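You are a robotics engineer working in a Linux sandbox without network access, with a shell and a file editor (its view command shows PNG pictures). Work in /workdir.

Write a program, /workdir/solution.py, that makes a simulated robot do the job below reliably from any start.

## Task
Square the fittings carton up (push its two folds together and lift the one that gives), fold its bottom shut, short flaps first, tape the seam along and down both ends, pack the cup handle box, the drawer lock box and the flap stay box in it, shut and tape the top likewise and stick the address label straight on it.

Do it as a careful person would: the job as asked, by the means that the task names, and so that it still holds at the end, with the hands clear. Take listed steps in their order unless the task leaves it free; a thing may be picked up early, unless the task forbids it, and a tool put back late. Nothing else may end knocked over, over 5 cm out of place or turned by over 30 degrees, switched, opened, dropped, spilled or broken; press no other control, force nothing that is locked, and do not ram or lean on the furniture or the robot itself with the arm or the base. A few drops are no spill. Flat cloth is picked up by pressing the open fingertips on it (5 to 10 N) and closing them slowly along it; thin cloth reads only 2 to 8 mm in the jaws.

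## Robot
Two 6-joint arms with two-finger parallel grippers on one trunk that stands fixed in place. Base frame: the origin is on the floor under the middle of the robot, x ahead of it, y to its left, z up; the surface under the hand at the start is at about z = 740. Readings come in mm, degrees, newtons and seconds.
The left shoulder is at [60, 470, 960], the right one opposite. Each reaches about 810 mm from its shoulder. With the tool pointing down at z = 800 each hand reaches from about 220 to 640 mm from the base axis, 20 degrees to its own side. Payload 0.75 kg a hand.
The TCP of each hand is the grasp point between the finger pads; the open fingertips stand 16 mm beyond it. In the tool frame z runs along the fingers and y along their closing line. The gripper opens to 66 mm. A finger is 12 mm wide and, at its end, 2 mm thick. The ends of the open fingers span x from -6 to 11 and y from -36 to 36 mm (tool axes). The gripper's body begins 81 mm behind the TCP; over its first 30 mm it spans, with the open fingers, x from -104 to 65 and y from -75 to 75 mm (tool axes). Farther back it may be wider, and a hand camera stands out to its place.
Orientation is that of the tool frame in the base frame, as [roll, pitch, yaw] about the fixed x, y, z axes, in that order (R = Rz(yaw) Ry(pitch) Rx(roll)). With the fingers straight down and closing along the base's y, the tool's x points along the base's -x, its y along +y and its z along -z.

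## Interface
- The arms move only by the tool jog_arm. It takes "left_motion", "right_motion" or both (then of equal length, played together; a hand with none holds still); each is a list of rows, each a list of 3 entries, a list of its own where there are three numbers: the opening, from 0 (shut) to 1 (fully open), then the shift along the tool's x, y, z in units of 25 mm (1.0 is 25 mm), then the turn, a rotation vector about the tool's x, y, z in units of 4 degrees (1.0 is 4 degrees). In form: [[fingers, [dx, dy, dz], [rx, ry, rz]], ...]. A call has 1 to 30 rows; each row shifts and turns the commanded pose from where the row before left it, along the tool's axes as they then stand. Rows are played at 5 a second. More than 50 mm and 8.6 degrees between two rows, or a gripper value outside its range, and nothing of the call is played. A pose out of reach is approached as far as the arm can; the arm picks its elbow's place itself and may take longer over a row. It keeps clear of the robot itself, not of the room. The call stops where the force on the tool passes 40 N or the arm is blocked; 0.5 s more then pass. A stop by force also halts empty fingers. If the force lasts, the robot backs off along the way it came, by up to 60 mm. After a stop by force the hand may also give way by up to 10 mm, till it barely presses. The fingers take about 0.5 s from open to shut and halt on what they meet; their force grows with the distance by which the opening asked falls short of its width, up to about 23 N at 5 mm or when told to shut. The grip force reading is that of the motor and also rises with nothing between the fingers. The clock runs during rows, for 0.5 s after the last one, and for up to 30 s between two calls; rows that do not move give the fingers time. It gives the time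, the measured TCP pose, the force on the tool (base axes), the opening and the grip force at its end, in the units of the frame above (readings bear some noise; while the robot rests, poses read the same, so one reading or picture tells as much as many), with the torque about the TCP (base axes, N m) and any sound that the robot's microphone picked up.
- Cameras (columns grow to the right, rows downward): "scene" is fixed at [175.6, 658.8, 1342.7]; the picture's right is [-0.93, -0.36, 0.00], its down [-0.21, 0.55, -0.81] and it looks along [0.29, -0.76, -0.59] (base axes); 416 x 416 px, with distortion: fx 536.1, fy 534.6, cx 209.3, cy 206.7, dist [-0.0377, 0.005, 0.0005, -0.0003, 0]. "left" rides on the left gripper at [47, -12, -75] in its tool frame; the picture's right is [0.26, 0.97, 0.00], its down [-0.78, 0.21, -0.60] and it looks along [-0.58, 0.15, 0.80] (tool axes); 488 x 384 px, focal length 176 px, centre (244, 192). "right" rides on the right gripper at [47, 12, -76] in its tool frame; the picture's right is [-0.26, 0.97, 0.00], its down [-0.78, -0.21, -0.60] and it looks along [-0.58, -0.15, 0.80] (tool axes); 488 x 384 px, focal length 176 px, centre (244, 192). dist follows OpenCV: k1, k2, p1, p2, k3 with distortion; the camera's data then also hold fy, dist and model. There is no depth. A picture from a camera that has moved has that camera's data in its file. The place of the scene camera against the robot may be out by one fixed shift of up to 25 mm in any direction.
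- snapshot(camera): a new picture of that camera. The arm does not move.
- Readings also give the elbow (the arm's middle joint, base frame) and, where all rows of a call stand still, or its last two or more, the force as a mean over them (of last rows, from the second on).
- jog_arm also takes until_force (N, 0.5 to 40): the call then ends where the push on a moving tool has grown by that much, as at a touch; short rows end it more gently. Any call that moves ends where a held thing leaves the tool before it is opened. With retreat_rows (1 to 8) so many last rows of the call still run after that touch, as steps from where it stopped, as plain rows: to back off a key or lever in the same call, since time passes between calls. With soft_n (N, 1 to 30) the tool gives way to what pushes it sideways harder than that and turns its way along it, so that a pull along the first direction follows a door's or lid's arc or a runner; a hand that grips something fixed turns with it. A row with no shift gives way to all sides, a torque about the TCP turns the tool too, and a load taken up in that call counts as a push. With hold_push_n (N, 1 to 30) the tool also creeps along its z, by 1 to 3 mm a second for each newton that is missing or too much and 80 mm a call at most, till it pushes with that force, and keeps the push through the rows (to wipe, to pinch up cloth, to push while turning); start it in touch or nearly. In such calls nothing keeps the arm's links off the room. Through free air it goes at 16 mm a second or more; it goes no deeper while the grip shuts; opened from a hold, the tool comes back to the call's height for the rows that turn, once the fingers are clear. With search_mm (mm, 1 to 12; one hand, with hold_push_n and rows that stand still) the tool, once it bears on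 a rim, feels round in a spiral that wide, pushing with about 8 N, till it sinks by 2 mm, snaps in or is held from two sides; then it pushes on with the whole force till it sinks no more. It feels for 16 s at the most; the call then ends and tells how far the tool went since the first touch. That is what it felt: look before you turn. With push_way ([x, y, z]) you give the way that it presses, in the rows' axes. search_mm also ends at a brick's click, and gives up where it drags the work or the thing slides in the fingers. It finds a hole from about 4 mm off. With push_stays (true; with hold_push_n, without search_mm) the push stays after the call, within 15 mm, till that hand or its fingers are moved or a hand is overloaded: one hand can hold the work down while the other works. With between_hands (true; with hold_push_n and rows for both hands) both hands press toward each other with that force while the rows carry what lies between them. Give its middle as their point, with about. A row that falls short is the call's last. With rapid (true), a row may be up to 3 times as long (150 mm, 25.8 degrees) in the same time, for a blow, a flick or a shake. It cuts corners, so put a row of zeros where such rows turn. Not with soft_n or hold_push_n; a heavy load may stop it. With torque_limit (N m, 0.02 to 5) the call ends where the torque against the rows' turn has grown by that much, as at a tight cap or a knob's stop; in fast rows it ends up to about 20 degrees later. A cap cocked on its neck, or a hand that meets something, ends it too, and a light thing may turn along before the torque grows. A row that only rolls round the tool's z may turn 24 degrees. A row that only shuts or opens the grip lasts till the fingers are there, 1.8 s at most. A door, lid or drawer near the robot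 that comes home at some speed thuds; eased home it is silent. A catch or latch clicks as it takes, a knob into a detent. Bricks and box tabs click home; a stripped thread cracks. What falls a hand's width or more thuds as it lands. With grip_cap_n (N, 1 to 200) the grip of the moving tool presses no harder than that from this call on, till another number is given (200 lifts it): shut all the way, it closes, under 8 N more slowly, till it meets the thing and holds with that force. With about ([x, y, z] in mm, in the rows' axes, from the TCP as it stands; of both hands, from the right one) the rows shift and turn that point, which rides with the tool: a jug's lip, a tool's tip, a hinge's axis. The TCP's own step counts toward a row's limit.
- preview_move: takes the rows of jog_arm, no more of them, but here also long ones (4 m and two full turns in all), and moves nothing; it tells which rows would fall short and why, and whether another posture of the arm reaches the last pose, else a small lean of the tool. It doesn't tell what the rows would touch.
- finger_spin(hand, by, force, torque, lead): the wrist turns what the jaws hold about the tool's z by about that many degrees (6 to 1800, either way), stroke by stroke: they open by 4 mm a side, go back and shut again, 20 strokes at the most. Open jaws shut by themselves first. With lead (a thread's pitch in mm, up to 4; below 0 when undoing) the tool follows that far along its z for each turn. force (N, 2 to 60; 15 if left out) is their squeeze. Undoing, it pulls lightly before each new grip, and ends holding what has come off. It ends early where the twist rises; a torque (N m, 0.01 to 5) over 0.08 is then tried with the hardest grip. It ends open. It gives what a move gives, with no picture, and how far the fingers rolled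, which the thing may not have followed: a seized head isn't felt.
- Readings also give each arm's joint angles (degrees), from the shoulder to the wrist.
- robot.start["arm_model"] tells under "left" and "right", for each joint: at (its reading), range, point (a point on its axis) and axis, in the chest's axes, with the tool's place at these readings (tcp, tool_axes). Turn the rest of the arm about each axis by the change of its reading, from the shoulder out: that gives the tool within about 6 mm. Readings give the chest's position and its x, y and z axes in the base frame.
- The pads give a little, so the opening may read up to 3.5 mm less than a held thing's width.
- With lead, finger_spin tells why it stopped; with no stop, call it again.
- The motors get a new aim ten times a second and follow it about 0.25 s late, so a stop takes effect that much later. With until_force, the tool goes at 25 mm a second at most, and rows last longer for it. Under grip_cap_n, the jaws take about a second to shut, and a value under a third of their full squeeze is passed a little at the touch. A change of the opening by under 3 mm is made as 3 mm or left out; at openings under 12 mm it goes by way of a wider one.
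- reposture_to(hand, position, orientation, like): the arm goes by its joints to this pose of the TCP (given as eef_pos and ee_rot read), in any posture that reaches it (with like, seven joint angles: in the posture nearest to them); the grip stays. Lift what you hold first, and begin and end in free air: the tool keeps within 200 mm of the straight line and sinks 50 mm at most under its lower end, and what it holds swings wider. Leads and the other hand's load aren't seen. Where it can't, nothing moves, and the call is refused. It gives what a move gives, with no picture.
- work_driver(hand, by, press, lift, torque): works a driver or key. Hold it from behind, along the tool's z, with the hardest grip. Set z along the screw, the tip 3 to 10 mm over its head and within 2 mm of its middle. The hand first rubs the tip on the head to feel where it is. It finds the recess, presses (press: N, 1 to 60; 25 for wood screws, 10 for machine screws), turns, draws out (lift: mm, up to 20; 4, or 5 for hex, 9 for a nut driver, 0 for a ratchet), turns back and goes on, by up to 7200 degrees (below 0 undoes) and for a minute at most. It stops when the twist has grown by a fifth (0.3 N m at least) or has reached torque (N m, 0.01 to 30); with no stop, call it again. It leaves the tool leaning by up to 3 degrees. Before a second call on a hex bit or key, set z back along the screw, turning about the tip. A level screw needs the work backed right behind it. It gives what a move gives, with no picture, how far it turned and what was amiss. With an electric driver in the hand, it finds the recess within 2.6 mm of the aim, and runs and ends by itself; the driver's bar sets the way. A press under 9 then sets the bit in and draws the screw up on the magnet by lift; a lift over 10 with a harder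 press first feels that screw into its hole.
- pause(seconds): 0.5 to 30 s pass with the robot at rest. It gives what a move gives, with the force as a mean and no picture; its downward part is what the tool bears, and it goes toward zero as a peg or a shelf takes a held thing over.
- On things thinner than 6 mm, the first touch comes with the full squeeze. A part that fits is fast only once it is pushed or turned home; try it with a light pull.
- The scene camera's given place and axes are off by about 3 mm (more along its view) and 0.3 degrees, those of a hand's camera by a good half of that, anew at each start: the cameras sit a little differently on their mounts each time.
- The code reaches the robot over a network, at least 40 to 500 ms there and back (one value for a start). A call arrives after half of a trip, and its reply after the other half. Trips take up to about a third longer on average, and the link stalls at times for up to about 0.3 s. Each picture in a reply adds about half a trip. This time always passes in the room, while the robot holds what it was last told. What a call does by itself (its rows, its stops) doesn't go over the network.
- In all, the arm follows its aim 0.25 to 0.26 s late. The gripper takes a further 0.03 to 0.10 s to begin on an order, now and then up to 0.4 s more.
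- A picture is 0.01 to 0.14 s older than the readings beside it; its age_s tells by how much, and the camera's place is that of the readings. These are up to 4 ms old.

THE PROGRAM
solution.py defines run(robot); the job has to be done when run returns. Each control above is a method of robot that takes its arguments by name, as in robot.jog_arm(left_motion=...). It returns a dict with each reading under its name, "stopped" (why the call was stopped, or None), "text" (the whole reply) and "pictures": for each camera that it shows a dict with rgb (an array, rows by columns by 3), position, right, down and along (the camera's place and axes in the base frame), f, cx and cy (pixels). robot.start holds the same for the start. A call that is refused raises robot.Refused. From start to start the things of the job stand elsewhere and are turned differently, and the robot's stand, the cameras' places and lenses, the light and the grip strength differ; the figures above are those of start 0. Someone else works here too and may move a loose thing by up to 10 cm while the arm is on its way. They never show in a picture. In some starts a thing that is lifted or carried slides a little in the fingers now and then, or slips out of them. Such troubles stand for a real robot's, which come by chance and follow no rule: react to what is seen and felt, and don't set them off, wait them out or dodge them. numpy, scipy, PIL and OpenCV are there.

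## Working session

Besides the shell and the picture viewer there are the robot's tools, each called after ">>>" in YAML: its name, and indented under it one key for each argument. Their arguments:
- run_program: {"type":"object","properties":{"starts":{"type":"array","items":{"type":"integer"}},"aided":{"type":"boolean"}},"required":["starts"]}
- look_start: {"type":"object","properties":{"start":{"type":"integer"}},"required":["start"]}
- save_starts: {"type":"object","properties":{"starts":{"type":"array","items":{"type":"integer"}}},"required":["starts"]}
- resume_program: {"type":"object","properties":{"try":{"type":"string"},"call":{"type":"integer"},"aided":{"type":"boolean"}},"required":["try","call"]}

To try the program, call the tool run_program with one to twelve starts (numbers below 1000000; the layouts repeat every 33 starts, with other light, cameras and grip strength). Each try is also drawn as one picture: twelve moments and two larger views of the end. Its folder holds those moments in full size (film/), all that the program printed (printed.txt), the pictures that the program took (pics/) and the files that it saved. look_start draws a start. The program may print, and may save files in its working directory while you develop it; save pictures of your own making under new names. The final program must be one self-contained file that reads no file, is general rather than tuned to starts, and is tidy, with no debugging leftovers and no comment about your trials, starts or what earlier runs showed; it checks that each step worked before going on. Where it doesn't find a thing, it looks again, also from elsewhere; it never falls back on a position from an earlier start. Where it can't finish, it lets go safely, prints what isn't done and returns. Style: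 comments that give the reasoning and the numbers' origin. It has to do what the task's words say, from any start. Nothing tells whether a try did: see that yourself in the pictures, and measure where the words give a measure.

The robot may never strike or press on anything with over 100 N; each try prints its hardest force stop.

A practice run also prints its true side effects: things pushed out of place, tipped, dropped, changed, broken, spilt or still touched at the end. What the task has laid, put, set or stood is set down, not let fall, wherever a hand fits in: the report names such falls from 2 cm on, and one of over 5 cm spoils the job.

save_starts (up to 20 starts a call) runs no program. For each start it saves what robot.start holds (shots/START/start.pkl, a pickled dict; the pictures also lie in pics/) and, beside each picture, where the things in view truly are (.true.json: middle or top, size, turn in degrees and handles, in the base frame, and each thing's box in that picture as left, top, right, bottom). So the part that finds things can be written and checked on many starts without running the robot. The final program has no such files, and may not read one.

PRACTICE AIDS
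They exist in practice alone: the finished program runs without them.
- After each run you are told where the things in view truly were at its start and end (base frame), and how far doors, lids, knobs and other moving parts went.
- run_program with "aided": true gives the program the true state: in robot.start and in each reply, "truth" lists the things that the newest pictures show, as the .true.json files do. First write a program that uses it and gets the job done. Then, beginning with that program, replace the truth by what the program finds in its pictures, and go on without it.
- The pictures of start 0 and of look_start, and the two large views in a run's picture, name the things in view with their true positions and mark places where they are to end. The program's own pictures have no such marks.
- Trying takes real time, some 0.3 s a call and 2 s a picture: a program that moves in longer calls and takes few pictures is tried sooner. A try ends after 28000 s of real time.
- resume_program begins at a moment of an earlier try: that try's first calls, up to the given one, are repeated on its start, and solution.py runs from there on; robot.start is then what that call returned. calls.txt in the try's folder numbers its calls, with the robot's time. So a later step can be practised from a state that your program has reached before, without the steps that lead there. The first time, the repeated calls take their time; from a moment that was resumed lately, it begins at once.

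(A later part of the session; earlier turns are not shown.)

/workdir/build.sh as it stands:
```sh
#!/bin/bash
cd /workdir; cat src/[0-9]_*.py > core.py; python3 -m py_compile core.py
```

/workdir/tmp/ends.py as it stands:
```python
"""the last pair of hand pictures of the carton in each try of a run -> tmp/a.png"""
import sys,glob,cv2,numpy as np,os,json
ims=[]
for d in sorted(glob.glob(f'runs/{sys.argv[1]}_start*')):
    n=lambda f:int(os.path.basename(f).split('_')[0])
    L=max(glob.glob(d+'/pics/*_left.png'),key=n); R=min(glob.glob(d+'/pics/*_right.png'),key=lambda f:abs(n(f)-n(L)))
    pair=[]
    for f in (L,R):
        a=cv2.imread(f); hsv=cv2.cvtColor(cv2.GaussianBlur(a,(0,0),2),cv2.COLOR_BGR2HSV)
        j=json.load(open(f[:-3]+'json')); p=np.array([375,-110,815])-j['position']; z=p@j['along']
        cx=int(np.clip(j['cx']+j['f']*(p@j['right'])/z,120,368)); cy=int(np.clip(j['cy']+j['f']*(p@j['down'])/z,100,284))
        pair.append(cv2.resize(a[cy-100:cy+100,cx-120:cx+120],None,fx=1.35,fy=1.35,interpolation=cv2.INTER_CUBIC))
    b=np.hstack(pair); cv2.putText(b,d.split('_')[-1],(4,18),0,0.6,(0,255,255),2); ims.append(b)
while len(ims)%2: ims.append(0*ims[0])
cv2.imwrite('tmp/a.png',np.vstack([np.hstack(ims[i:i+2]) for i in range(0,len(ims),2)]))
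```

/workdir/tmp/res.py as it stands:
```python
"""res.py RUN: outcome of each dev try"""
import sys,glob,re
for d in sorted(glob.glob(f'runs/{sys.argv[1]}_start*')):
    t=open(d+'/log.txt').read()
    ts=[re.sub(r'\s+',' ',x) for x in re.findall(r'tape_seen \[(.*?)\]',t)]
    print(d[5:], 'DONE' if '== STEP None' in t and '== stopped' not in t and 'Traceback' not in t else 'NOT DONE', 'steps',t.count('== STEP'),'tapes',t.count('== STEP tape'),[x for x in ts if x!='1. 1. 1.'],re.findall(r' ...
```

>>> run_program:
  starts: [225,226,227,228,230,231,232,233,234,235]
  aided: true

```text
start 225: the program ran to its end; ended at 1069 s after 563 calls; force stops 0; side effects: none; picture: runs/128_start225/film.png
truly, at the start (base frame, mm): fittings carton middle [380.0, -155.0, 742.0], turned -90.0 degrees; cup handle box middle [277.0, 168.0, 761.0], turned 119.0 degrees; fittings carton inside top [335.0, -155.0, 818.0], turned -90.0 degrees; drawer lock box middle [398.0, 225.0, 760.0], turned -78.0 degrees; flap stay box middle [404.0, 70.0, 757.0], turned -167.0 degrees; address label middle [505.0, 140.0, 815.0], turned -90.0 degrees; fittings carton left wall middle [380.0, -120.0, 748.0], turned to 2.0 degrees (shut 90.0, open 0.0); fittings carton front bottom flap middle [291.0, -155.0, 742.0], turned to 0.0 degrees (shut 90.0, open 0.0); fittings carton left bottom flap middle [295.0, -120.0, 748.0], turned to 0.0 degrees (shut 90.0, open 0.0); fittings carton back wall middle [380.0, -305.0, 751.0], turned to 178.0 degrees (shut 90.0, open 0.0); fittings carton left top flap middle [465.0, -120.0, 748.0], turned to 0.0 degrees (shut 90.0, open 0.0); fittings carton front top flap middle [469.0, -155.0, 742.0], turned to 0.0 degrees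 (shut 90.0, open 0.0); fittings carton back bottom flap middle [291.0, -305.0, 751.0], turned to 0.0 degrees (shut 90.0, open 0.0); fittings carton back top flap middle [469.0, -305.0, 751.0], turned to 0.0 degrees (shut 90.0, open 0.0); fittings carton right wall middle [380.0, -340.0, 744.0], turned to 2.0 degrees (shut 90.0, open 0.0); fittings carton right bottom flap middle [295.0, -340.0, 744.0], turned to -0.0 degrees (shut 90.0, open 0.0)
truly, at the end (base frame, mm): fittings carton middle [423.0, -67.0, 792.0], turned -39.0 degrees; address label middle [392.0, -96.0, 845.0], turned -127.0 degrees; red tape gun middle [393.0, -567.0, 769.0], turned 11.0 degrees; fittings carton back top flap middle [350.0, -157.0, 843.0], turned to 90.1 degrees (shut 90.0, open 0.0); fittings carton back wall middle [326.0, -186.0, 792.0], turned to 90.2 degrees (shut 90.0, open 0.0); fittings carton right wall middle [461.0, -197.0, 792.0], turned to 89.8 degrees (shut 90.0, open 0.0); label feeder middle [531.0, 140.0, 777.0], turned -90.0 degrees; fittings carton front top flap middle [399.0, -97.0, 843.0], turned to 90.4 degrees (shut 90.0, open 0.0); fittings carton left top flap middle [317.0, -80.0, 838.0], turned to 92.2 degrees (shut 90.0, open 0.0); fittings carton left wall middle [287.0, -56.0, 792.0], turned to 89.8 degrees (shut 90.0, open 0.0)
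truly, parts that move: fittings carton left wall turns from 90 (shut) to 0 (open) degrees: 2 at the start, 2 to 135 on the way, 89.8 at the end; fittings carton front bottom flap turns from 90 (shut) to 0 (open) degrees: 0 at the start, -2.5 to 90.5 on the way, 90 at the end; fittings carton left bottom flap turns from 90 (shut) to 0 (open) degrees: 0 at the start, 0 to 161.7 on the way, 89.7 at the end; fittings carton back wall turns from 90 (shut) to 0 (open) degrees: 178 at the start, 45 to 178 on the way, 90.2 at the end; fittings carton left top flap turns from 90 (shut) to 0 (open) degrees: 0 at the start, 0 to 163.4 on the way, 92.2 at the end; fittings carton front top flap turns from 90 (shut) to 0 (open) degrees: 0 at the start, -0.1 to 90.5 on the way, 90.4 at the end; fittings carton back bottom flap turns from 90 (shut) to 0 (open) degrees: 0 at the start, 0 to 90.5 on the way, 90 at the end; fittings carton back top flap turns from 90 (shut) to 0 (open) degrees: 0 at the start, -2.3 to 90.5 on the way, 90.1 at the end

start 226: the program ran to its end; ended at 1184 s after 686 calls; force stops 0; side effects: none; picture: runs/128_start226/film.png
truly, at the start (base frame, mm): fittings carton middle [340.0, -164.0, 742.0], turned -72.0 degrees; cup handle box middle [301.0, 233.0, 761.0], turned 107.0 degrees; fittings carton inside top [298.0, -178.0, 818.0], turned -72.0 degrees; drawer lock box middle [361.0, 8.0, 760.0], turned 176.0 degrees; flap stay box middle [536.0, -19.0, 757.0], turned -111.0 degrees; address label middle [465.0, 164.0, 815.0], turned -92.0 degrees; fittings carton left wall middle [329.0, -131.0, 748.0], turned to 2.0 degrees (shut 90.0, open 0.0); fittings carton front top flap middle [424.0, -136.0, 742.0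], turned to 0.0 degrees (shut 90.0, open 0.0); fittings carton left top flap middle [409.0, -104.0, 748.0], turned to 0.0 degrees (shut 90.0, open 0.0); fittings carton back wall middle [388.0, -306.0, 751.0], turned to 178.0 degrees (shut 90.0, open 0.0); label feeder middle [491.0, 163.0, 777.0], turned -92.0 degrees; fittings carton back top flap middle [472.0, -278.0, 751.0], turned to 0.0 degrees (shut 90.0, open 0.0); fittings carton left bottom flap middle [248.0, -158.0, 748.0], turned to 0.0 degrees (shut 90.0, open 0.0); fittings carton front bottom flap middle [256.0, -192.0, 742.0], turned to 0.0 degrees (shut 90.0, open 0.0); fittings carton back bottom flap middle [303.0, -335.0, 751.0], turned to 0.0 degrees (shut 90.0, open 0.0); leaflet middle [750.0, -297.0, 873.0], turned -91.0 degrees
truly, at the end (base frame, mm): fittings carton middle [432.0, -69.0, 792.0], turned -41.0 degrees; address label middle [399.0, -94.0, 845.0], turned -129.0 degrees; red tape gun middle [455.0, -602.0, 769.0], turned -8.0 degrees; fittings carton back top flap middle [360.0, -159.0, 843.0], turned to 90.0 degrees (shut 90.0, open 0.0); label feeder middle [492.0, 162.0, 777.0], turned -92.0 degrees; fittings carton back wall middle [335.0, -188.0, 792.0], turned to 91.9 degrees (shut 90.0, open 0.0); fittings carton right top flap middle [439.0, -177.0, 839.0], turned to 89.9 degrees (shut 90.0, open 0.0); fittings carton right wall middle [468.0, -201.0, 792.0], turned to 88.1 degrees (shut 90.0, open 0.0); fittings carton front top flap middle [407.0, -98.0, 843.0], turned to 90.2 degrees (shut 90.0, open 0.0); fittings carton left top flap middle [328.0, -80.0, 839.0], turned to 90.5 degrees (shut 90.0, open 0.0); fittings carton left wall middle [299.0, -56.0,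 792.0], turned to 88.1 degrees (shut 90.0, open 0.0)
truly, parts that move: fittings carton left wall turns from 90 (shut) to 0 (open) degrees: 2 at the start, 2 to 135 on the way, 88.1 at the end; fittings carton front top flap turns from 90 (shut) to 0 (open) degrees: 0 at the start, 0 to 90.3 on the way, 90.2 at the end; fittings carton left top flap turns from 90 (shut) to 0 (open) degrees: 0 at the start, 0 to 159.2 on the way, 90.5 at the end; fittings carton back wall turns from 90 (shut) to 0 (open) degrees: 178 at the start, 45 to 178 on the way, 91.9 at the end; fittings carton back top flap turns from 90 (shut) to 0 (open) degrees: 0 at the start, -1.3 to 90.3 on the way, 90 at the end; fittings carton left bottom flap turns from 90 (shut) to 0 (open) degrees: 0 at the start, 0 to 171.2 on the way, 89.7 at the end; fittings carton front bottom flap turns from 90 (shut) to 0 (open) degrees: 0 at the start, -2.8 to 90.4 on the way, 90 at the end; fittings carton back bottom flap turns from 90 (shut) to 0 (open) degrees: 0 at the start, -0.9 to 90.4 on the way, 90 at the end
tape: the thing has left the fingers
pack: the thing has left the fingers

start 227: the program ran to its end; ended at 1293 s after 665 calls; force stops 0; side effects: none; picture: runs/128_start227/film.png
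truly, at the start (base frame, mm): fittings carton middle [496.0, -206.0, 742.0], turned -133.0 degrees; cup handle box middle [353.0, 236.0, 761.0], turned 88.0 degrees; fittings carton inside top [464.0, -176.0, 818.0], turned -133.0 degrees; drawer lock box middle [356.0, 62.0, 760.0], turned -110.0 degrees; flap stay box middle [569.0, 4.0, 757.0], turned 168.0 degrees; address label middle [623.0, 165.0, 815.0], turned -72.0 degrees; fittings carton front bottom flap middle [431.0, -146.0, 742.0], turned to 0.0 degrees (shut 90.0, open 0.0); fittings carton back bottom flap middle [330.0, -256.0, 751.0], turned to 0.0 degrees (shut 90.0, open 0.0); fittings carton left bottom flap middle [458.0, -122.0, 748.0], turned to 0.0 degrees (shut 90.0, open 0.0); fittings carton right bottom flap middle [309.0, -284.0, 744.0], turned to -0.0 degrees (shut 90.0, open 0.0); fittings carton back wall middle [395.0, -316.0, 751.0], turned to 178.0 degrees (shut 90.0, open 0.0); fittings carton left wall middle [520.0, -180.0, 748.0], turned to 2.0 degrees (shut 90.0, open 0.0); fittings carton front top flap middle [562.0, -266.0, 742.0], turned to 0.0 degrees (shut 90.0, open 0.0); fittings carton left top flap middle [583.0, -237.0, 748.0], turned to 0.0 degrees (shut 90.0, open 0.0); fittings carton back top flap middle [460.0, -376.0, 751.0], turned to 0.0 degrees (shut 90.0, open 0.0)
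truly, at the end (base frame, mm): fittings carton middle [421.0, -67.0, 792.0], turned -39.0 degrees; address label middle [392.0, -98.0, 845.0], turned -128.0 degrees; red tape gun middle [490.0, -568.0, 769.0], turned 23.0 degrees; fittings carton back top flap middle [353.0, -160.0, 843.0], turned to 90.0 degrees (shut 90.0, open 0.0); fittings carton back wall middle [329.0, -190.0, 792.0], turned to 91.7 degrees (shut 90.0, open 0.0); fittings carton right wall middle [462.0, -199.0, 792.0], turned to 88.3 degrees (shut 90.0, open 0.0); fittings carton front top flap middle [397.0, -97.0, 843.0], turned to 90.2 degrees (shut 90.0, open 0.0); fittings carton left top flap middle [318.0, -82.0, 839.0], turned to 90.4 degrees (shut 90.0, open 0.0)
truly, parts that move: fittings carton front bottom flap turns from 90 (shut) to 0 (open) degrees: 0 at the start, -1.8 to 90.4 on the way, 90 at the end; fittings carton back bottom flap turns from 90 (shut) to 0 (open) degrees: 0 at the start, -0.1 to 90.4 on the way, 90 at the end; fittings carton left bottom flap turns from 90 (shut) to 0 (open) degrees: 0 at the start, 0 to 158 on the way, 89.7 at the end; fittings carton right bottom flap turns from 90 (shut) to 0 (open) degrees: -0 at the start, -0 to 164.8 on the way, 89.7 at the end; fittings carton back wall turns from 90 (shut) to 0 (open) degrees: 178 at the start, 45 to 178 on the way, 91.7 at the end; fittings carton left wall turns from 90 (shut) to 0 (open) degrees: 2 at the start, 2 to 135 on the way, 88.3 at the end; fittings carton front top flap turns from 90 (shut) to 0 (open) degrees: 0 at the start, -0.2 to 90.3 on the way, 90.2 at the end; fittings carton left top flap turns from 90 (shut) to 0 (open) degrees: 0 at the start, 0 to 160.2 on the way,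 90.4 at the end
tape: the thing has left the fingers
tape: the thing has left the fingers

start 228: the program ran to its end; ended at 1400 s after 747 calls; force stops 0; side effects: none; picture: runs/128_start228/film.png
truly, at the start (base frame, mm): fittings carton middle [380.0, -155.0, 742.0], turned -90.0 degrees; cup handle box middle [278.0, 141.0, 761.0], turned -115.0 degrees; fittings carton inside top [335.0, -155.0, 818.0], turned -90.0 degrees; drawer lock box middle [369.0, 248.0, 760.0], turned -100.0 degrees; flap stay box middle [473.0, 21.0, 757.0], turned 179.0 degrees; address label middle [505.0, 140.0, 815.0], turned -90.0 degrees; fittings carton left bottom flap middle [295.0, -120.0, 748.0], turned to 0.0 degrees (shut 90.0, open 0.0); fittings carton left wall middle [380.0, -120.0, 748.0], turned to 2.0 degrees (shut 90.0, open 0.0); fittings carton front bottom flap middle [291.0, -155.0, 742.0], turned to 0.0 degrees (shut 90.0, open 0.0); fittings carton left top flap middle [465.0, -120.0, 748.0], turned to 0.0 degrees (shut 90.0, open 0.0); fittings carton front top flap middle [469.0, -155.0, 742.0], turned to 0.0 degrees (shut 90.0, open 0.0); fittings carton back bottom flap middle [291.0, -305.0, 751.0], turned to 0.0 degrees (shut 90.0, open 0.0); fittings carton back wall middle [380.0, -305.0, 751.0], turned to 178.0 degrees (shut 90.0, open 0.0); label feeder middle [531.0, 140.0, 777.0], turned -90.0 degrees; fittings carton right bottom flap middle [295.0, -340.0, 744.0], turned to -0.0 degrees (shut 90.0, open 0.0); fittings carton right wall middle [380.0, -340.0, 744.0], turned to 2.0 degrees (shut 90.0, open 0.0)
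truly, at the end (base frame, mm): fittings carton middle [429.0, -66.0, 792.0], turned -43.0 degrees; address label middle [394.0, -89.0, 845.0], turned -132.0 degrees; red tape gun middle [404.0, -563.0, 769.0], turned 11.0 degrees; fittings carton back top flap middle [355.0, -156.0, 843.0], turned to 89.9 degrees (shut 90.0, open 0.0); fittings carton back wall middle [329.0, -184.0, 792.0], turned to 92.6 degrees (shut 90.0, open 0.0); fittings carton right top flap middle [432.0, -176.0, 837.0], turned to 92.7 degrees (shut 90.0, open 0.0); fittings carton right wall middle [461.0, -201.0, 792.0], turned to 87.4 degrees (shut 90.0, open 0.0); label feeder middle [531.0, 140.0, 777.0], turned -90.0 degrees; fittings carton front top flap middle [403.0, -94.0, 843.0], turned to 90.3 degrees (shut 90.0, open 0.0); fittings carton left top flap middle [326.0, -74.0, 839.0], turned to 90.8 degrees (shut 90.0, open 0.0); fittings carton left wall middle [297.0, -49.0, 792.0], turned to 87.4 degrees (shut 90.0, open 0.0)
truly, parts that move: fittings carton left bottom flap turns from 90 (shut) to 0 (open) degrees: 0 at the start, 0 to 159.7 on the way, 89.7 at the end; fittings carton left wall turns from 90 (shut) to 0 (open) degrees: 2 at the start, 2 to 135 on the way, 87.4 at the end; fittings carton front bottom flap turns from 90 (shut) to 0 (open) degrees: 0 at the start, -1.8 to 90.4 on the way, 90 at the end; fittings carton left top flap turns from 90 (shut) to 0 (open) degrees: 0 at the start, 0 to 160.4 on the way, 90.8 at the end; fittings carton front top flap turns from 90 (shut) to 0 (open) degrees: 0 at the start, -0.1 to 90.3 on the way, 90.3 at the end; fittings carton back bottom flap turns from 90 (shut) to 0 (open) degrees: 0 at the start, -1.5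 to 90.4 on the way, 90 at the end; fittings carton back wall turns from 90 (shut) to 0 (open) degrees: 178 at the start, 45 to 178 on the way, 92.6 at the end; fittings carton right bottom flap turns from 90 (shut) to 0 (open) degrees: -0 at the start, -0 to 161.2 on the way, 89.7 at the end
survey: the label feeder isn't to be seen
park: the thing has left the fingers
park: the flap stay box isn't in the jaws
tape: the thing has left the fingers
tape: the thing has left the fingers
tape: the right hand can't reach [ 512. -613. 1015.]

start 230: the program ran to its end; ended at 1136 s after 567 calls; force stops 0; side effects: none; picture: runs/128_start230/film.png
truly, at the start (base frame, mm): fittings carton middle [408.0, -115.0, 742.0], turned -73.0 degrees; cup handle box middle [443.0, 323.0, 761.0], turned 175.0 degrees; fittings carton inside top [366.0, -129.0, 818.0], turned -73.0 degrees; drawer lock box middle [297.0, 88.0, 760.0], turned -71.0 degrees; flap stay box middle [397.0, 94.0, 757.0], turned -91.0 degrees; address label middle [512.0, 178.0, 815.0], turned -61.0 degrees; fittings carton left bottom flap middle [317.0, -107.0, 748.0], turned to 0.0 degrees (shut 90.0, open 0.0); fittings carton front bottom flap middle [323.0, -142.0, 742.0], turned to 0.0 degrees (shut 90.0, open 0.0); fittings carton left wall middle [398.0, -82.0, 748.0], turned to 2.0 degrees (shut 90.0, open 0.0); fittings carton back bottom flap middle [368.0, -285.0, 751.0], turned to 0.0 degrees (shut 90.0, open 0.0); fittings carton back wall middle [453.0, -258.0, 751.0], turned to 178.0 degrees (shut 90.0, open 0.0); fittings carton left top flap middle [479.0, -56.0, 748.0], turned to 0.0 degrees (shut 90.0, open 0.0); fittings carton front top flap middle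 [493.0, -89.0, 742.0], turned to 0.0 degrees (shut 90.0, open 0.0); label feeder middle [534.0, 190.0, 777.0], turned -61.0 degrees; fittings carton back top flap middle [538.0, -232.0, 751.0], turned to 0.0 degrees (shut 90.0, open 0.0)
truly, at the end (base frame, mm): fittings carton middle [427.0, -68.0, 792.0], turned -40.0 degrees; address label middle [393.0, -96.0, 846.0], turned -131.0 degrees; fittings carton back top flap middle [355.0, -158.0, 843.0], turned to 90.1 degrees (shut 90.0, open 0.0); fittings carton back wall middle [330.0, -188.0, 792.0], turned to 91.3 degrees (shut 90.0, open 0.0); label feeder middle [534.0, 190.0, 777.0], turned -61.0 degrees; fittings carton right wall middle [464.0, -200.0, 792.0], turned to 88.7 degrees (shut 90.0, open 0.0); red tape gun middle [546.0, -545.0, 769.0], turned 4.0 degrees; fittings carton front top flap middle [402.0, -97.0, 843.0], turned to 90.4 degrees (shut 90.0, open 0.0); fittings carton left top flap middle [322.0, -80.0, 838.0], turned to 91.3 degrees (shut 90.0, open 0.0); fittings carton left wall middle [293.0, -56.0, 792.0], turned to 88.7 degrees (shut 90.0, open 0.0)
truly, parts that move: fittings carton left bottom flap turns from 90 (shut) to 0 (open) degrees: 0 at the start, 0 to 162.1 on the way, 89.7 at the end; fittings carton front bottom flap turns from 90 (shut) to 0 (open) degrees: 0 at the start, -3.9 to 90.5 on the way, 90 at the end; fittings carton left wall turns from 90 (shut) to 0 (open) degrees: 2 at the start, 2 to 135 on the way, 88.7 at the end; fittings carton back bottom flap turns from 90 (shut) to 0 (open) degrees: 0 at the start, -1.5 to 90.5 on the way, 90 at the end; fittings carton back wall turns from 90 (shut) to 0 (open) degrees: 178 at the start, 45 to 178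 on the way, 91.3 at the end; fittings carton left top flap turns from 90 (shut) to 0 (open) degrees: 0 at the start, 0 to 160.1 on the way, 91.3 at the end; fittings carton front top flap turns from 90 (shut) to 0 (open) degrees: 0 at the start, -0.1 to 90.4 on the way, 90.4 at the end; fittings carton back top flap turns from 90 (shut) to 0 (open) degrees: 0 at the start, -2.1 to 90.5 on the way, 90.1 at the end

start 231: the program ran to its end; ended at 1189 s after 611 calls; force stops 0; side effects: none; picture: runs/128_start231/film.png
truly, at the start (base frame, mm): fittings carton middle [453.0, -187.0, 742.0], turned -86.0 degrees; cup handle box middle [332.0, 166.0, 761.0], turned -127.0 degrees; fittings carton inside top [409.0, -190.0, 818.0], turned -86.0 degrees; drawer lock box middle [278.0, 15.0, 760.0], turned 169.0 degrees; flap stay box middle [446.0, 18.0, 757.0], turned -38.0 degrees; address label middle [555.0, 90.0, 815.0], turned -90.0 degrees; fittings carton back bottom flap middle [374.0, -342.0, 751.0], turned to 0.0 degrees (shut 90.0, open 0.0); fittings carton back wall middle [463.0, -336.0, 751.0], turned to 178.0 degrees (shut 90.0, open 0.0); fittings carton right bottom flap middle [381.0, -377.0, 744.0], turned to -0.0 degrees (shut 90.0, open 0.0); fittings carton right wall middle [465.0, -372.0, 744.0], turned to 2.0 degrees (shut 90.0, open 0.0); fittings carton front bottom flap middle [365.0, -193.0, 742.0], turned to 0.0 degrees (shut 90.0, open 0.0); fittings carton back top flap middle [552.0, -331.0, 751.0], turned to 0.0 degrees (shut 90.0, open 0.0); fittings carton left bottom flap middle [366.0, -157.0, 748.0], turned to 0.0 degrees (shut 90.0, open 0.0); fittings carton left wall middle [451.0, -152.0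, 748.0], turned to 2.0 degrees (shut 90.0, open 0.0); label feeder middle [581.0, 90.0, 777.0], turned -90.0 degrees; fittings carton right top flap middle [550.0, -366.0, 744.0], turned to -0.0 degrees (shut 90.0, open 0.0)
truly, at the end (base frame, mm): fittings carton middle [422.0, -72.0, 792.0], turned -39.0 degrees; address label middle [391.0, -99.0, 845.0], turned -129.0 degrees; fittings carton back top flap middle [351.0, -163.0, 843.0], turned to 90.0 degrees (shut 90.0, open 0.0); red tape gun middle [453.0, -614.0, 769.0], turned 10.0 degrees; fittings carton back wall middle [327.0, -193.0, 792.0], turned to 91.3 degrees (shut 90.0, open 0.0); fittings carton right top flap middle [431.0, -179.0, 838.0], turned to 91.7 degrees (shut 90.0, open 0.0); fittings carton right wall middle [461.0, -203.0, 792.0], turned to 88.7 degrees (shut 90.0, open 0.0); fittings carton front top flap middle [398.0, -101.0, 843.0], turned to 90.4 degrees (shut 90.0, open 0.0); fittings carton left top flap middle [318.0, -85.0, 837.0], turned to 92.7 degrees (shut 90.0, open 0.0); label feeder middle [581.0, 90.0, 777.0], turned -90.0 degrees; fittings carton left wall middle [288.0, -62.0, 792.0], turned to 88.7 degrees (shut 90.0, open 0.0)
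truly, parts that move: fittings carton back bottom flap turns from 90 (shut) to 0 (open) degrees: 0 at the start, -1.5 to 90.4 on the way, 90 at the end; fittings carton back wall turns from 90 (shut) to 0 (open) degrees: 178 at the start, 45 to 178 on the way, 91.3 at the end; fittings carton right bottom flap turns from 90 (shut) to 0 (open) degrees: -0 at the start, -0 to 165.1 on the way, 89.7 at the end; fittings carton right wall turns from 90 (shut) to 0 (open) degrees: 2 at the start, 2 to 135 on the way, 88.7 at the end; fittings carton front bottom flap turns from 90 (shut) to 0 (open) degrees: 0 at the start, -3.9 to 90.5 on the way, 90 at the end; fittings carton back top flap turns from 90 (shut) to 0 (open) degrees: 0 at the start, -0.7 to 90.4 on the way, 90 at the end; fittings carton left bottom flap turns from 90 (shut) to 0 (open) degrees: 0 at the start, 0 to 162.4 on the way, 89.7 at the end; fittings carton left wall turns from 90 (shut) to 0 (open) degrees: 2 at the start, 2 to 135 on the way, 88.7 at the end
park: the cup handle box isn't in the jaws

start 232: the program ran to its end; ended at 1116 s after 580 calls; force stops 0; side effects: none; picture: runs/128_start232/film.png
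truly, at the start (base frame, mm): fittings carton middle [460.0, -133.0, 742.0], turned -98.0 degrees; cup handle box middle [330.0, 188.0, 761.0], turned -53.0 degrees; fittings carton inside top [415.0, -127.0, 818.0], turned -98.0 degrees; drawer lock box middle [445.0, 65.0, 760.0], turned 69.0 degrees; flap stay box middle [261.0, 13.0, 757.0], turned 85.0 degrees; address label middle [530.0, 227.0, 815.0], turned -99.0 degrees; fittings carton front bottom flap middle [372.0, -121.0, 742.0], turned to 0.0 degrees (shut 90.0, open 0.0); fittings carton left bottom flap middle [380.0, -86.0, 748.0], turned to 0.0 degrees (shut 90.0, open 0.0); fittings carton left wall middle [464.0, -98.0, 748.0], turned to 2.0 degrees (shut 90.0, open 0.0); fittings carton back bottom flap middle [352.0, -269.0, 751.0], turned to 0.0 degrees (shut 90.0, open 0.0); fittings carton back wall middle [440.0, -281.0, 751.0], turned to 178.0 degrees (shut 90.0, open 0.0); fittings carton right bottom flap middle [351.0, -305.0, 744.0], turned to -0.0 degrees (shut 90.0, open 0.0); fittings carton right wall middle [435.0, -316.0, 744.0], turned to 2.0 degrees (shut 90.0, open 0.0); fittings carton left top flap middle [548.0, -109.0, 748.0], turned to 0.0 degrees (shut 90.0, open 0.0); fittings carton front top flap middle [548.0, -144.0, 742.0], turned to 0.0 degrees (shut 90.0, open 0.0); fittings carton back top flap middle [528.0, -293.0, 751.0], turned to 0.0 degrees (shut 90.0, open 0.0)
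truly, at the end (base frame, mm): fittings carton middle [429.0, -68.0, 792.0], turned -39.0 degrees; address label middle [394.0, -99.0, 845.0], turned -129.0 degrees; fittings carton back top flap middle [357.0, -159.0, 843.0], turned to 89.9 degrees (shut 90.0, open 0.0); red tape gun middle [512.0, -556.0, 769.0], turned 17.0 degrees; fittings carton back wall middle [333.0, -189.0, 792.0], turned to 90.6 degrees (shut 90.0, open 0.0); fittings carton right top flap middle [438.0, -175.0, 839.0], turned to 89.7 degrees (shut 90.0, open 0.0); label feeder middle [556.0, 223.0, 777.0], turned -99.0 degrees; fittings carton right wall middle [468.0, -199.0, 792.0], turned to 89.4 degrees (shut 90.0, open 0.0); fittings carton front top flap middle [405.0, -98.0, 843.0], turned to 90.0 degrees (shut 90.0, open 0.0); fittings carton left top flap middle [324.0, -82.0, 839.0], turned to 89.7 degrees (shut 90.0, open 0.0); fittings carton left wall middle [294.0, -58.0, 792.0], turned to 89.4 degrees (shut 90.0, open 0.0)
truly, parts that move: fittings carton front bottom flap turns from 90 (shut) to 0 (open) degrees: 0 at the start, -2.4 to 90.3 on the way, 90 at the end; fittings carton left bottom flap turns from 90 (shut) to 0 (open) degrees: 0 at the start, 0 to 160.6 on the way, 89.7 at the end; fittings carton left wall turns from 90 (shut) to 0 (open) degrees: 2 at the start, 2 to 135 on the way, 89.4 at the end; fittings carton back bottom flap turns from 90 (shut) to 0 (open) degrees: 0 at the start, 0 to 90.3 on the way, 90 at the end; fittings carton back wall turns from 90 (shut) to 0 (open) degrees: 178 at the start, 45 to 178 on the way, 90.6 at the end; fittings carton right bottom flap turns from 90 (shut) to 0 (open) degrees: -0 at the start, -0 to 160.9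 on the way, 89.7 at the end; fittings carton right wall turns from 90 (shut) to 0 (open) degrees: 2 at the start, 2 to 135 on the way, 89.4 at the end; fittings carton left top flap turns from 90 (shut) to 0 (open) degrees: 0 at the start, 0 to 161.5 on the way, 89.7 at the end

start 233: the program ran to its end; ended at 1316 s after 749 calls; force stops 0; side effects: none; picture: runs/128_start233/film.png
truly, at the start (base frame, mm): fittings carton middle [302.0, -195.0, 742.0], turned -97.0 degrees; cup handle box middle [366.0, 113.0, 761.0], turned 74.0 degrees; fittings carton inside top [258.0, -189.0, 818.0], turned -97.0 degrees; drawer lock box middle [261.0, 54.0, 760.0], turned -120.0 degrees; flap stay box middle [244.0, 220.0, 757.0], turned -93.0 degrees; address label middle [506.0, 119.0, 815.0], turned -126.0 degrees; fittings carton left top flap middle [391.0, -170.0, 748.0], turned to 0.0 degrees (shut 90.0, open 0.0); fittings carton front top flap middle [390.0, -206.0, 742.0], turned to 0.0 degrees (shut 90.0, open 0.0); fittings carton left wall middle [306.0, -160.0, 748.0], turned to 2.0 degrees (shut 90.0, open 0.0); fittings carton back top flap middle [372.0, -354.0, 751.0], turned to 0.0 degrees (shut 90.0, open 0.0); fittings carton back wall middle [284.0, -344.0, 751.0], turned to 178.0 degrees (shut 90.0, open 0.0); fittings carton left bottom flap middle [222.0, -150.0, 748.0], turned to 0.0 degrees (shut 90.0, open 0.0); fittings carton front bottom flap middle [214.0, -184.0, 742.0], turned to 0.0 degrees (shut 90.0, open 0.0); leaflet middle [621.0, -274.0, 873.0], turned -93.0 degrees; fittings carton right top flap middle [364.0, -389.0, 744.0], turned to -0.0 degrees (shut 90.0, open 0.0); fittings carton right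 wall middle [280.0, -379.0, 744.0], turned to 2.0 degrees (shut 90.0, open 0.0)
truly, at the end (base frame, mm): fittings carton middle [437.0, -73.0, 792.0], turned -41.0 degrees; address label middle [405.0, -99.0, 845.0], turned -131.0 degrees; red tape gun middle [425.0, -583.0, 769.0], turned -5.0 degrees; fittings carton back top flap middle [363.0, -162.0, 843.0], turned to 90.0 degrees (shut 90.0, open 0.0); fittings carton back wall middle [338.0, -191.0, 792.0], turned to 91.5 degrees (shut 90.0, open 0.0); fittings carton right wall middle [471.0, -206.0, 792.0], turned to 88.5 degrees (shut 90.0, open 0.0); label feeder middle [527.0, 104.0, 777.0], turned -126.0 degrees; fittings carton front top flap middle [411.0, -102.0, 843.0], turned to 90.1 degrees (shut 90.0, open 0.0); fittings carton left top flap middle [333.0, -83.0, 839.0], turned to 89.8 degrees (shut 90.0, open 0.0); leaflet middle [642.0, -270.0, 873.0], turned -92.0 degrees; fittings carton left wall middle [303.0, -58.0, 792.0], turned to 88.5 degrees (shut 90.0, open 0.0)
truly, parts that move: fittings carton left top flap turns from 90 (shut) to 0 (open) degrees: 0 at the start, 0 to 158.6 on the way, 89.8 at the end; fittings carton front top flap turns from 90 (shut) to 0 (open) degrees: 0 at the start, 0 to 90.3 on the way, 90.1 at the end; fittings carton left wall turns from 90 (shut) to 0 (open) degrees: 2 at the start, 2 to 135 on the way, 88.5 at the end; fittings carton back top flap turns from 90 (shut) to 0 (open) degrees: 0 at the start, -1 to 90.3 on the way, 90 at the end; fittings carton back wall turns from 90 (shut) to 0 (open) degrees: 178 at the start, 45 to 178 on the way, 91.5 at the end; fittings carton left bottom flap turns from 90 (shut) to 0 (open) degrees: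 0 at the start, 0 to 160 on the way, 89.7 at the end; fittings carton front bottom flap turns from 90 (shut) to 0 (open) degrees: 0 at the start, -3.7 to 90.4 on the way, 90 at the end; fittings carton right top flap turns from 90 (shut) to 0 (open) degrees: -0 at the start, -0.6 to 161.3 on the way, 89.8 at the end
square: the carton has been moved
pack: the thing has left the fingers
pack: the drawer lock box has been moved
tape: the right hand can't reach [ 505. -607. 1018.]

start 234: the program ran to its end; ended at 1172 s after 634 calls; force stops 0; side effects: none; picture: runs/128_start234/film.png
truly, at the start (base frame, mm): fittings carton middle [366.0, -233.0, 742.0], turned 8.0 degrees; cup handle box middle [366.0, 132.0, 761.0], turned -150.0 degrees; fittings carton inside top [372.0, -277.0, 818.0], turned 8.0 degrees; drawer lock box middle [298.0, 8.0, 760.0], turned -26.0 degrees; flap stay box middle [419.0, -15.0, 757.0], turned 17.0 degrees; address label middle [500.0, 106.0, 815.0], turned -82.0 degrees; fittings carton front bottom flap middle [378.0, -321.0, 742.0], turned to 0.0 degrees (shut 90.0, open 0.0); fittings carton left bottom flap middle [343.0, -322.0, 748.0], turned to 0.0 degrees (shut 90.0, open 0.0); fittings carton left wall middle [332.0, -237.0, 748.0], turned to 2.0 degrees (shut 90.0, open 0.0); fittings carton back bottom flap middle [527.0, -300.0, 751.0], turned to 0.0 degrees (shut 90.0, open 0.0); fittings carton back wall middle [515.0, -212.0, 751.0], turned to 178.0 degrees (shut 90.0, open 0.0); label feeder middle [526.0, 109.0, 777.0], turned -82.0 degrees; fittings carton left top flap middle [320.0, -153.0, 748.0], turned to 0.0 degrees (shut 90.0, open 0.0); fittings carton front top flap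 middle [354.0, -145.0, 742.0], turned to 0.0 degrees (shut 90.0, open 0.0); fittings carton back top flap middle [503.0, -124.0, 751.0], turned to 0.0 degrees (shut 90.0, open 0.0); red tape gun middle [429.0, -599.0, 769.0], turned -7.0 degrees
truly, at the end (base frame, mm): fittings carton middle [425.0, -71.0, 792.0], turned -40.0 degrees; address label middle [391.0, -102.0, 845.0], turned -131.0 degrees; red tape gun middle [429.0, -596.0, 769.0], turned -7.0 degrees; fittings carton back top flap middle [354.0, -163.0, 843.0], turned to 90.0 degrees (shut 90.0, open 0.0); fittings carton back wall middle [330.0, -192.0, 792.0], turned to 92.1 degrees (shut 90.0, open 0.0); fittings carton right top flap middle [433.0, -180.0, 837.0], turned to 92.9 degrees (shut 90.0, open 0.0); fittings carton right wall middle [462.0, -204.0, 792.0], turned to 87.9 degrees (shut 90.0, open 0.0); label feeder middle [526.0, 109.0, 777.0], turned -82.0 degrees; fittings carton front top flap middle [400.0, -100.0, 843.0], turned to 90.4 degrees (shut 90.0, open 0.0); fittings carton left top flap middle [322.0, -83.0, 837.0], turned to 92.6 degrees (shut 90.0, open 0.0); fittings carton left wall middle [292.0, -59.0, 792.0], turned to 87.9 degrees (shut 90.0, open 0.0)
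truly, parts that move: fittings carton front bottom flap turns from 90 (shut) to 0 (open) degrees: 0 at the start, -4.2 to 90.3 on the way, 90 at the end; fittings carton left bottom flap turns from 90 (shut) to 0 (open) degrees: 0 at the start, 0 to 160.2 on the way, 89.7 at the end; fittings carton left wall turns from 90 (shut) to 0 (open) degrees: 2 at the start, 2 to 135 on the way, 87.9 at the end; fittings carton back bottom flap turns from 90 (shut) to 0 (open) degrees: 0 at the start, -1.5 to 90.4 on the way, 90 at the end; fittings carton back wall turns from 90 (shut) to 0 (open) degrees: 178 at the start, 45 to 178 on the way, 92.1 at the end; fittings carton left top flap turns from 90 (shut) to 0 (open) degrees: 0 at the start, 0 to 165.3 on the way, 92.6 at the end; fittings carton front top flap turns from 90 (shut) to 0 (open) degrees: 0 at the start, 0 to 90.4 on the way, 90.4 at the end; fittings carton back top flap turns from 90 (shut) to 0 (open) degrees: 0 at the start, -1.1 to 90.4 on the way, 90 at the end
pack: the drawer lock box has been moved

start 235: the program ran to its end; ended at 1329 s after 602 calls; force stops 0; side effects: none; picture: runs/128_start235/film.png
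truly, at the start (base frame, mm): cup handle box middle [322.0, 28.0, 761.0], turned -75.0 degrees; fittings carton inside top [389.0, -207.0, 818.0], turned -94.0 degrees; drawer lock box middle [415.0, 233.0, 760.0], turned 179.0 degrees; flap stay box middle [530.0, 33.0, 757.0], turned -15.0 degrees; address label middle [555.0, 140.0, 815.0], turned -90.0 degrees; fittings carton back wall middle [424.0, -359.0, 751.0], turned to 178.0 degrees (shut 90.0, open 0.0); fittings carton left wall middle [436.0, -175.0, 748.0], turned to 2.0 degrees (shut 90.0, open 0.0); fittings carton front bottom flap middle [345.0, -204.0, 742.0], turned to 0.0 degrees (shut 90.0, open 0.0); fittings carton back bottom flap middle [335.0, -353.0, 751.0], turned to 0.0 degrees (shut 90.0, open 0.0); fittings carton left bottom flap middle [351.0, -169.0, 748.0], turned to 0.0 degrees (shut 90.0, open 0.0); fittings carton right wall middle [421.0, -395.0, 744.0], turned to 2.0 degrees (shut 90.0, open 0.0); fittings carton front top flap middle [522.0, -216.0, 742.0], turned to 0.0 degrees (shut 90.0, open 0.0); fittings carton left top flap middle [521.0, -180.0, 748.0], turned to 0.0 degrees (shut 90.0, open 0.0); fittings carton back top flap middle [512.0, -365.0, 751.0], turned to 0.0 degrees (shut 90.0, open 0.0); fittings carton right bottom flap middle [337.0, -389.0, 744.0], turned to -0.0 degrees (shut 90.0, open 0.0); red tape gun middle [454.0, -566.0, 769.0], turned 10.0 degrees
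truly, at the end (base frame, mm): fittings carton middle [416.0, -71.0, 792.0], turned -40.0 degrees; address label middle [387.0, -100.0, 845.0], turned -130.0 degrees; red tape gun middle [449.0, -566.0, 769.0], turned 11.0 degrees; fittings carton back top flap middle [342.0, -160.0, 843.0], turned to 89.9 degrees (shut 90.0, open 0.0); fittings carton back wall middle [317.0, -189.0, 792.0], turned to 90.6 degrees (shut 90.0, open 0.0); fittings carton right wall middle [452.0, -203.0, 792.0], turned to 89.4 degrees (shut 90.0, open 0.0); fittings carton front top flap middle [391.0, -100.0, 843.0], turned to 90.2 degrees (shut 90.0, open 0.0); fittings carton left top flap middle [311.0, -82.0, 839.0], turned to 89.9 degrees (shut 90.0, open 0.0); label feeder middle [581.0, 140.0, 777.0], turned -90.0 degrees; fittings carton left wall middle [281.0, -58.0, 792.0], turned to 89.4 degrees (shut 90.0, open 0.0)
truly, parts that move: fittings carton back wall turns from 90 (shut) to 0 (open) degrees: 178 at the start, 45 to 178 on the way, 90.6 at the end; fittings carton left wall turns from 90 (shut) to 0 (open) degrees: 2 at the start, 2 to 135 on the way, 89.4 at the end; fittings carton front bottom flap turns from 90 (shut) to 0 (open) degrees: 0 at the start, -3.1 to 90.5 on the way, 90 at the end; fittings carton back bottom flap turns from 90 (shut) to 0 (open) degrees: 0 at the start, 0 to 90.5 on the way, 90 at the end; fittings carton left bottom flap turns from 90 (shut) to 0 (open) degrees: 0 at the start, 0 to 159.3 on the way, 89.7 at the end; fittings carton right wall turns from 90 (shut) to 0 (open) degrees: 2 at the start, 2 to 135 on the way, 89.4 at the end; fittings carton front top flap turns from 90 (shut) to 0 (open) degrees: 0 at the start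, -0.7 to 90.3 on the way, 90.2 at the end; fittings carton left top flap turns from 90 (shut) to 0 (open) degrees: 0 at the start, 0 to 158.8 on the way, 89.9 at the end
pack: the thing has left the fingers
```

```bash
cd /workdir; python3 tmp/res.py 128
```

```text
128_start225 DONE steps 23 tapes 2 [] ['1.4 agree 0.87', '2.1 agree 0.95'] 
128_start226 DONE steps 26 tapes 2 [] ['-0.1 agree 0.89', '0.6 agree 0.97'] 
128_start227 DONE steps 27 tapes 4 [] ['0.8 agree 0.89', '0.8 agree 0.90'] 
128_start228 DONE steps 25 tapes 4 ['1. 0. 0.'] ['-1.7 agree 0.90', '0.4 agree 0.96'] 
128_start230 DONE steps 24 tapes 2 [] ['-1.3 agree 0.86', '-0.5 agree 0.94'] 
128_start231 DONE steps 25 tapes 2 [] ['0.6 agree 0.90', '0.6 agree 0.97'] 
128_start232 DONE steps 24 tapes 2 [] ['-0.5 agree 0.85', '0.3 agree 0.95'] 
128_start233 DONE steps 28 tapes 3 [] ['0.9 agree 0.87', '0.6 agree 0.96'] 
128_start234 DONE steps 27 tapes 2 [] ['-0.6 agree 0.85', '-0.9 agree 0.93'] 
128_start235 DONE steps 25 tapes 2 [] ['-0.4 agree 0.89', '0.5 agree 0.97'] 
```

```bash
cd /workdir; ./build.sh; cmp core.py tmp/cand_B.py && echo same; wc -l src/*.py; grep -n "^def \|^class \|    def " src/6_tape.py src/7_run.py
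```

```text
same
    11 src/0_head.py
   392 src/1_motion.py
   209 src/2_sight.py
   334 src/3_things.py
   304 src/4_job.py
   386 src/5_carton.py
   260 src/6_tape.py
   279 src/7_run.py
  2175 total
src/6_tape.py:10:class Taper(Folder):
src/6_tape.py:20:    def see_gun(self):
src/6_tape.py:29:    def on_handle(self, gun, up=0, gap=JAWS):
src/6_tape.py:38:    def tipping(self, gun, tipped):
src/6_tape.py:47:    def handle_gun(self, there, lie):
src/6_tape.py:65:    def shift_gun(self, goal):
src/6_tape.py:77:    def gun_at(self, p, R, gap=0):
src/6_tape.py:80:    def roller_at(self, p, way, angle, push=np.zeros(3)):
src/6_tape.py:86:    def raising(self, gun):
src/6_tape.py:96:    def reaching(self, gun):
src/6_tape.py:100:    def take_gun(self):
src/6_tape.py:116:    def check_grasp(self, views):
src/6_tape.py:119:    def lay_gun_down(self):
src/6_tape.py:137:    def taping(self, carton):
src/6_tape.py:143:        def astride(up, force=0):
src/6_tape.py:146:        def beside(up, force=0, along=20, across=52):
src/6_tape.py:149:        def roll(*stations):
src/6_tape.py:176:    def run_tape(self, carton):
src/6_tape.py:197:    def roll_along(self, aims, mm, shift):
src/6_tape.py:221:    def back_off(self, carton):
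src/6_tape.py:232:    def tape(self):
src/6_tape.py:249:    def is_taped(self):
src/7_run.py:10:class Job(Taper):
src/7_run.py:14:    def __init__(self, robot):
src/7_run.py:18:    def stowing(self, carton, colour):
src/7_run.py:22:        def at(along, up=0, gap=0):   # rolled so that the fingers' rail stays between the short flaps
src/7_run.py:31:    def look_inside(self, colour):
src/7_run.py:42:    def stow(self, colour):
src/7_run.py:69:    def centre(self, box):
src/7_run.py:84:    def pack(self):
src/7_run.py:96:    def peeling(self, pitch, side):
src/7_run.py:102:    def labelling(self, carton, side, off_middle):
src/7_run.py:106:        def lay(angle, up=0, gap=0, back=0):
src/7_run.py:109:        def dab(along, up, force=0, gap=0):
src/7_run.py:124:    def labelling_that_fits(self, carton, side):
src/7_run.py:128:    def peels(self):
src/7_run.py:134:    def see_label(self):
src/7_run.py:147:    def peel(self, pitch, side):
src/7_run.py:153:    def offer(self, side):
src/7_run.py:169:    def stick(self, side):
src/7_run.py:180:    def check_label(self):
src/7_run.py:188:    def address(self):
src/7_run.py:196:        def way_past(carton):
src/7_run.py:200:        def labelling(carton):
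src/7_run.py:210:    def put_gun_back(self):
src/7_run.py:215:    def next_step(self):
src/7_run.py:234:    def undone(self):
src/7_run.py:242:    def prepare(self):
src/7_run.py:251:    def finish(self):
src/7_run.py:267:def pinch(p, way, pitch, gap, side):
src/7_run.py:272:def run(robot):
```

```bash
cd /workdir; python3 tmp/ends.py 128; ls runs | tail -12
```

```text
126_start220
127_start335
128_start225
128_start226
128_start227
128_start228
128_start230
128_start231
128_start232
128_start233
128_start234
128_start235
```

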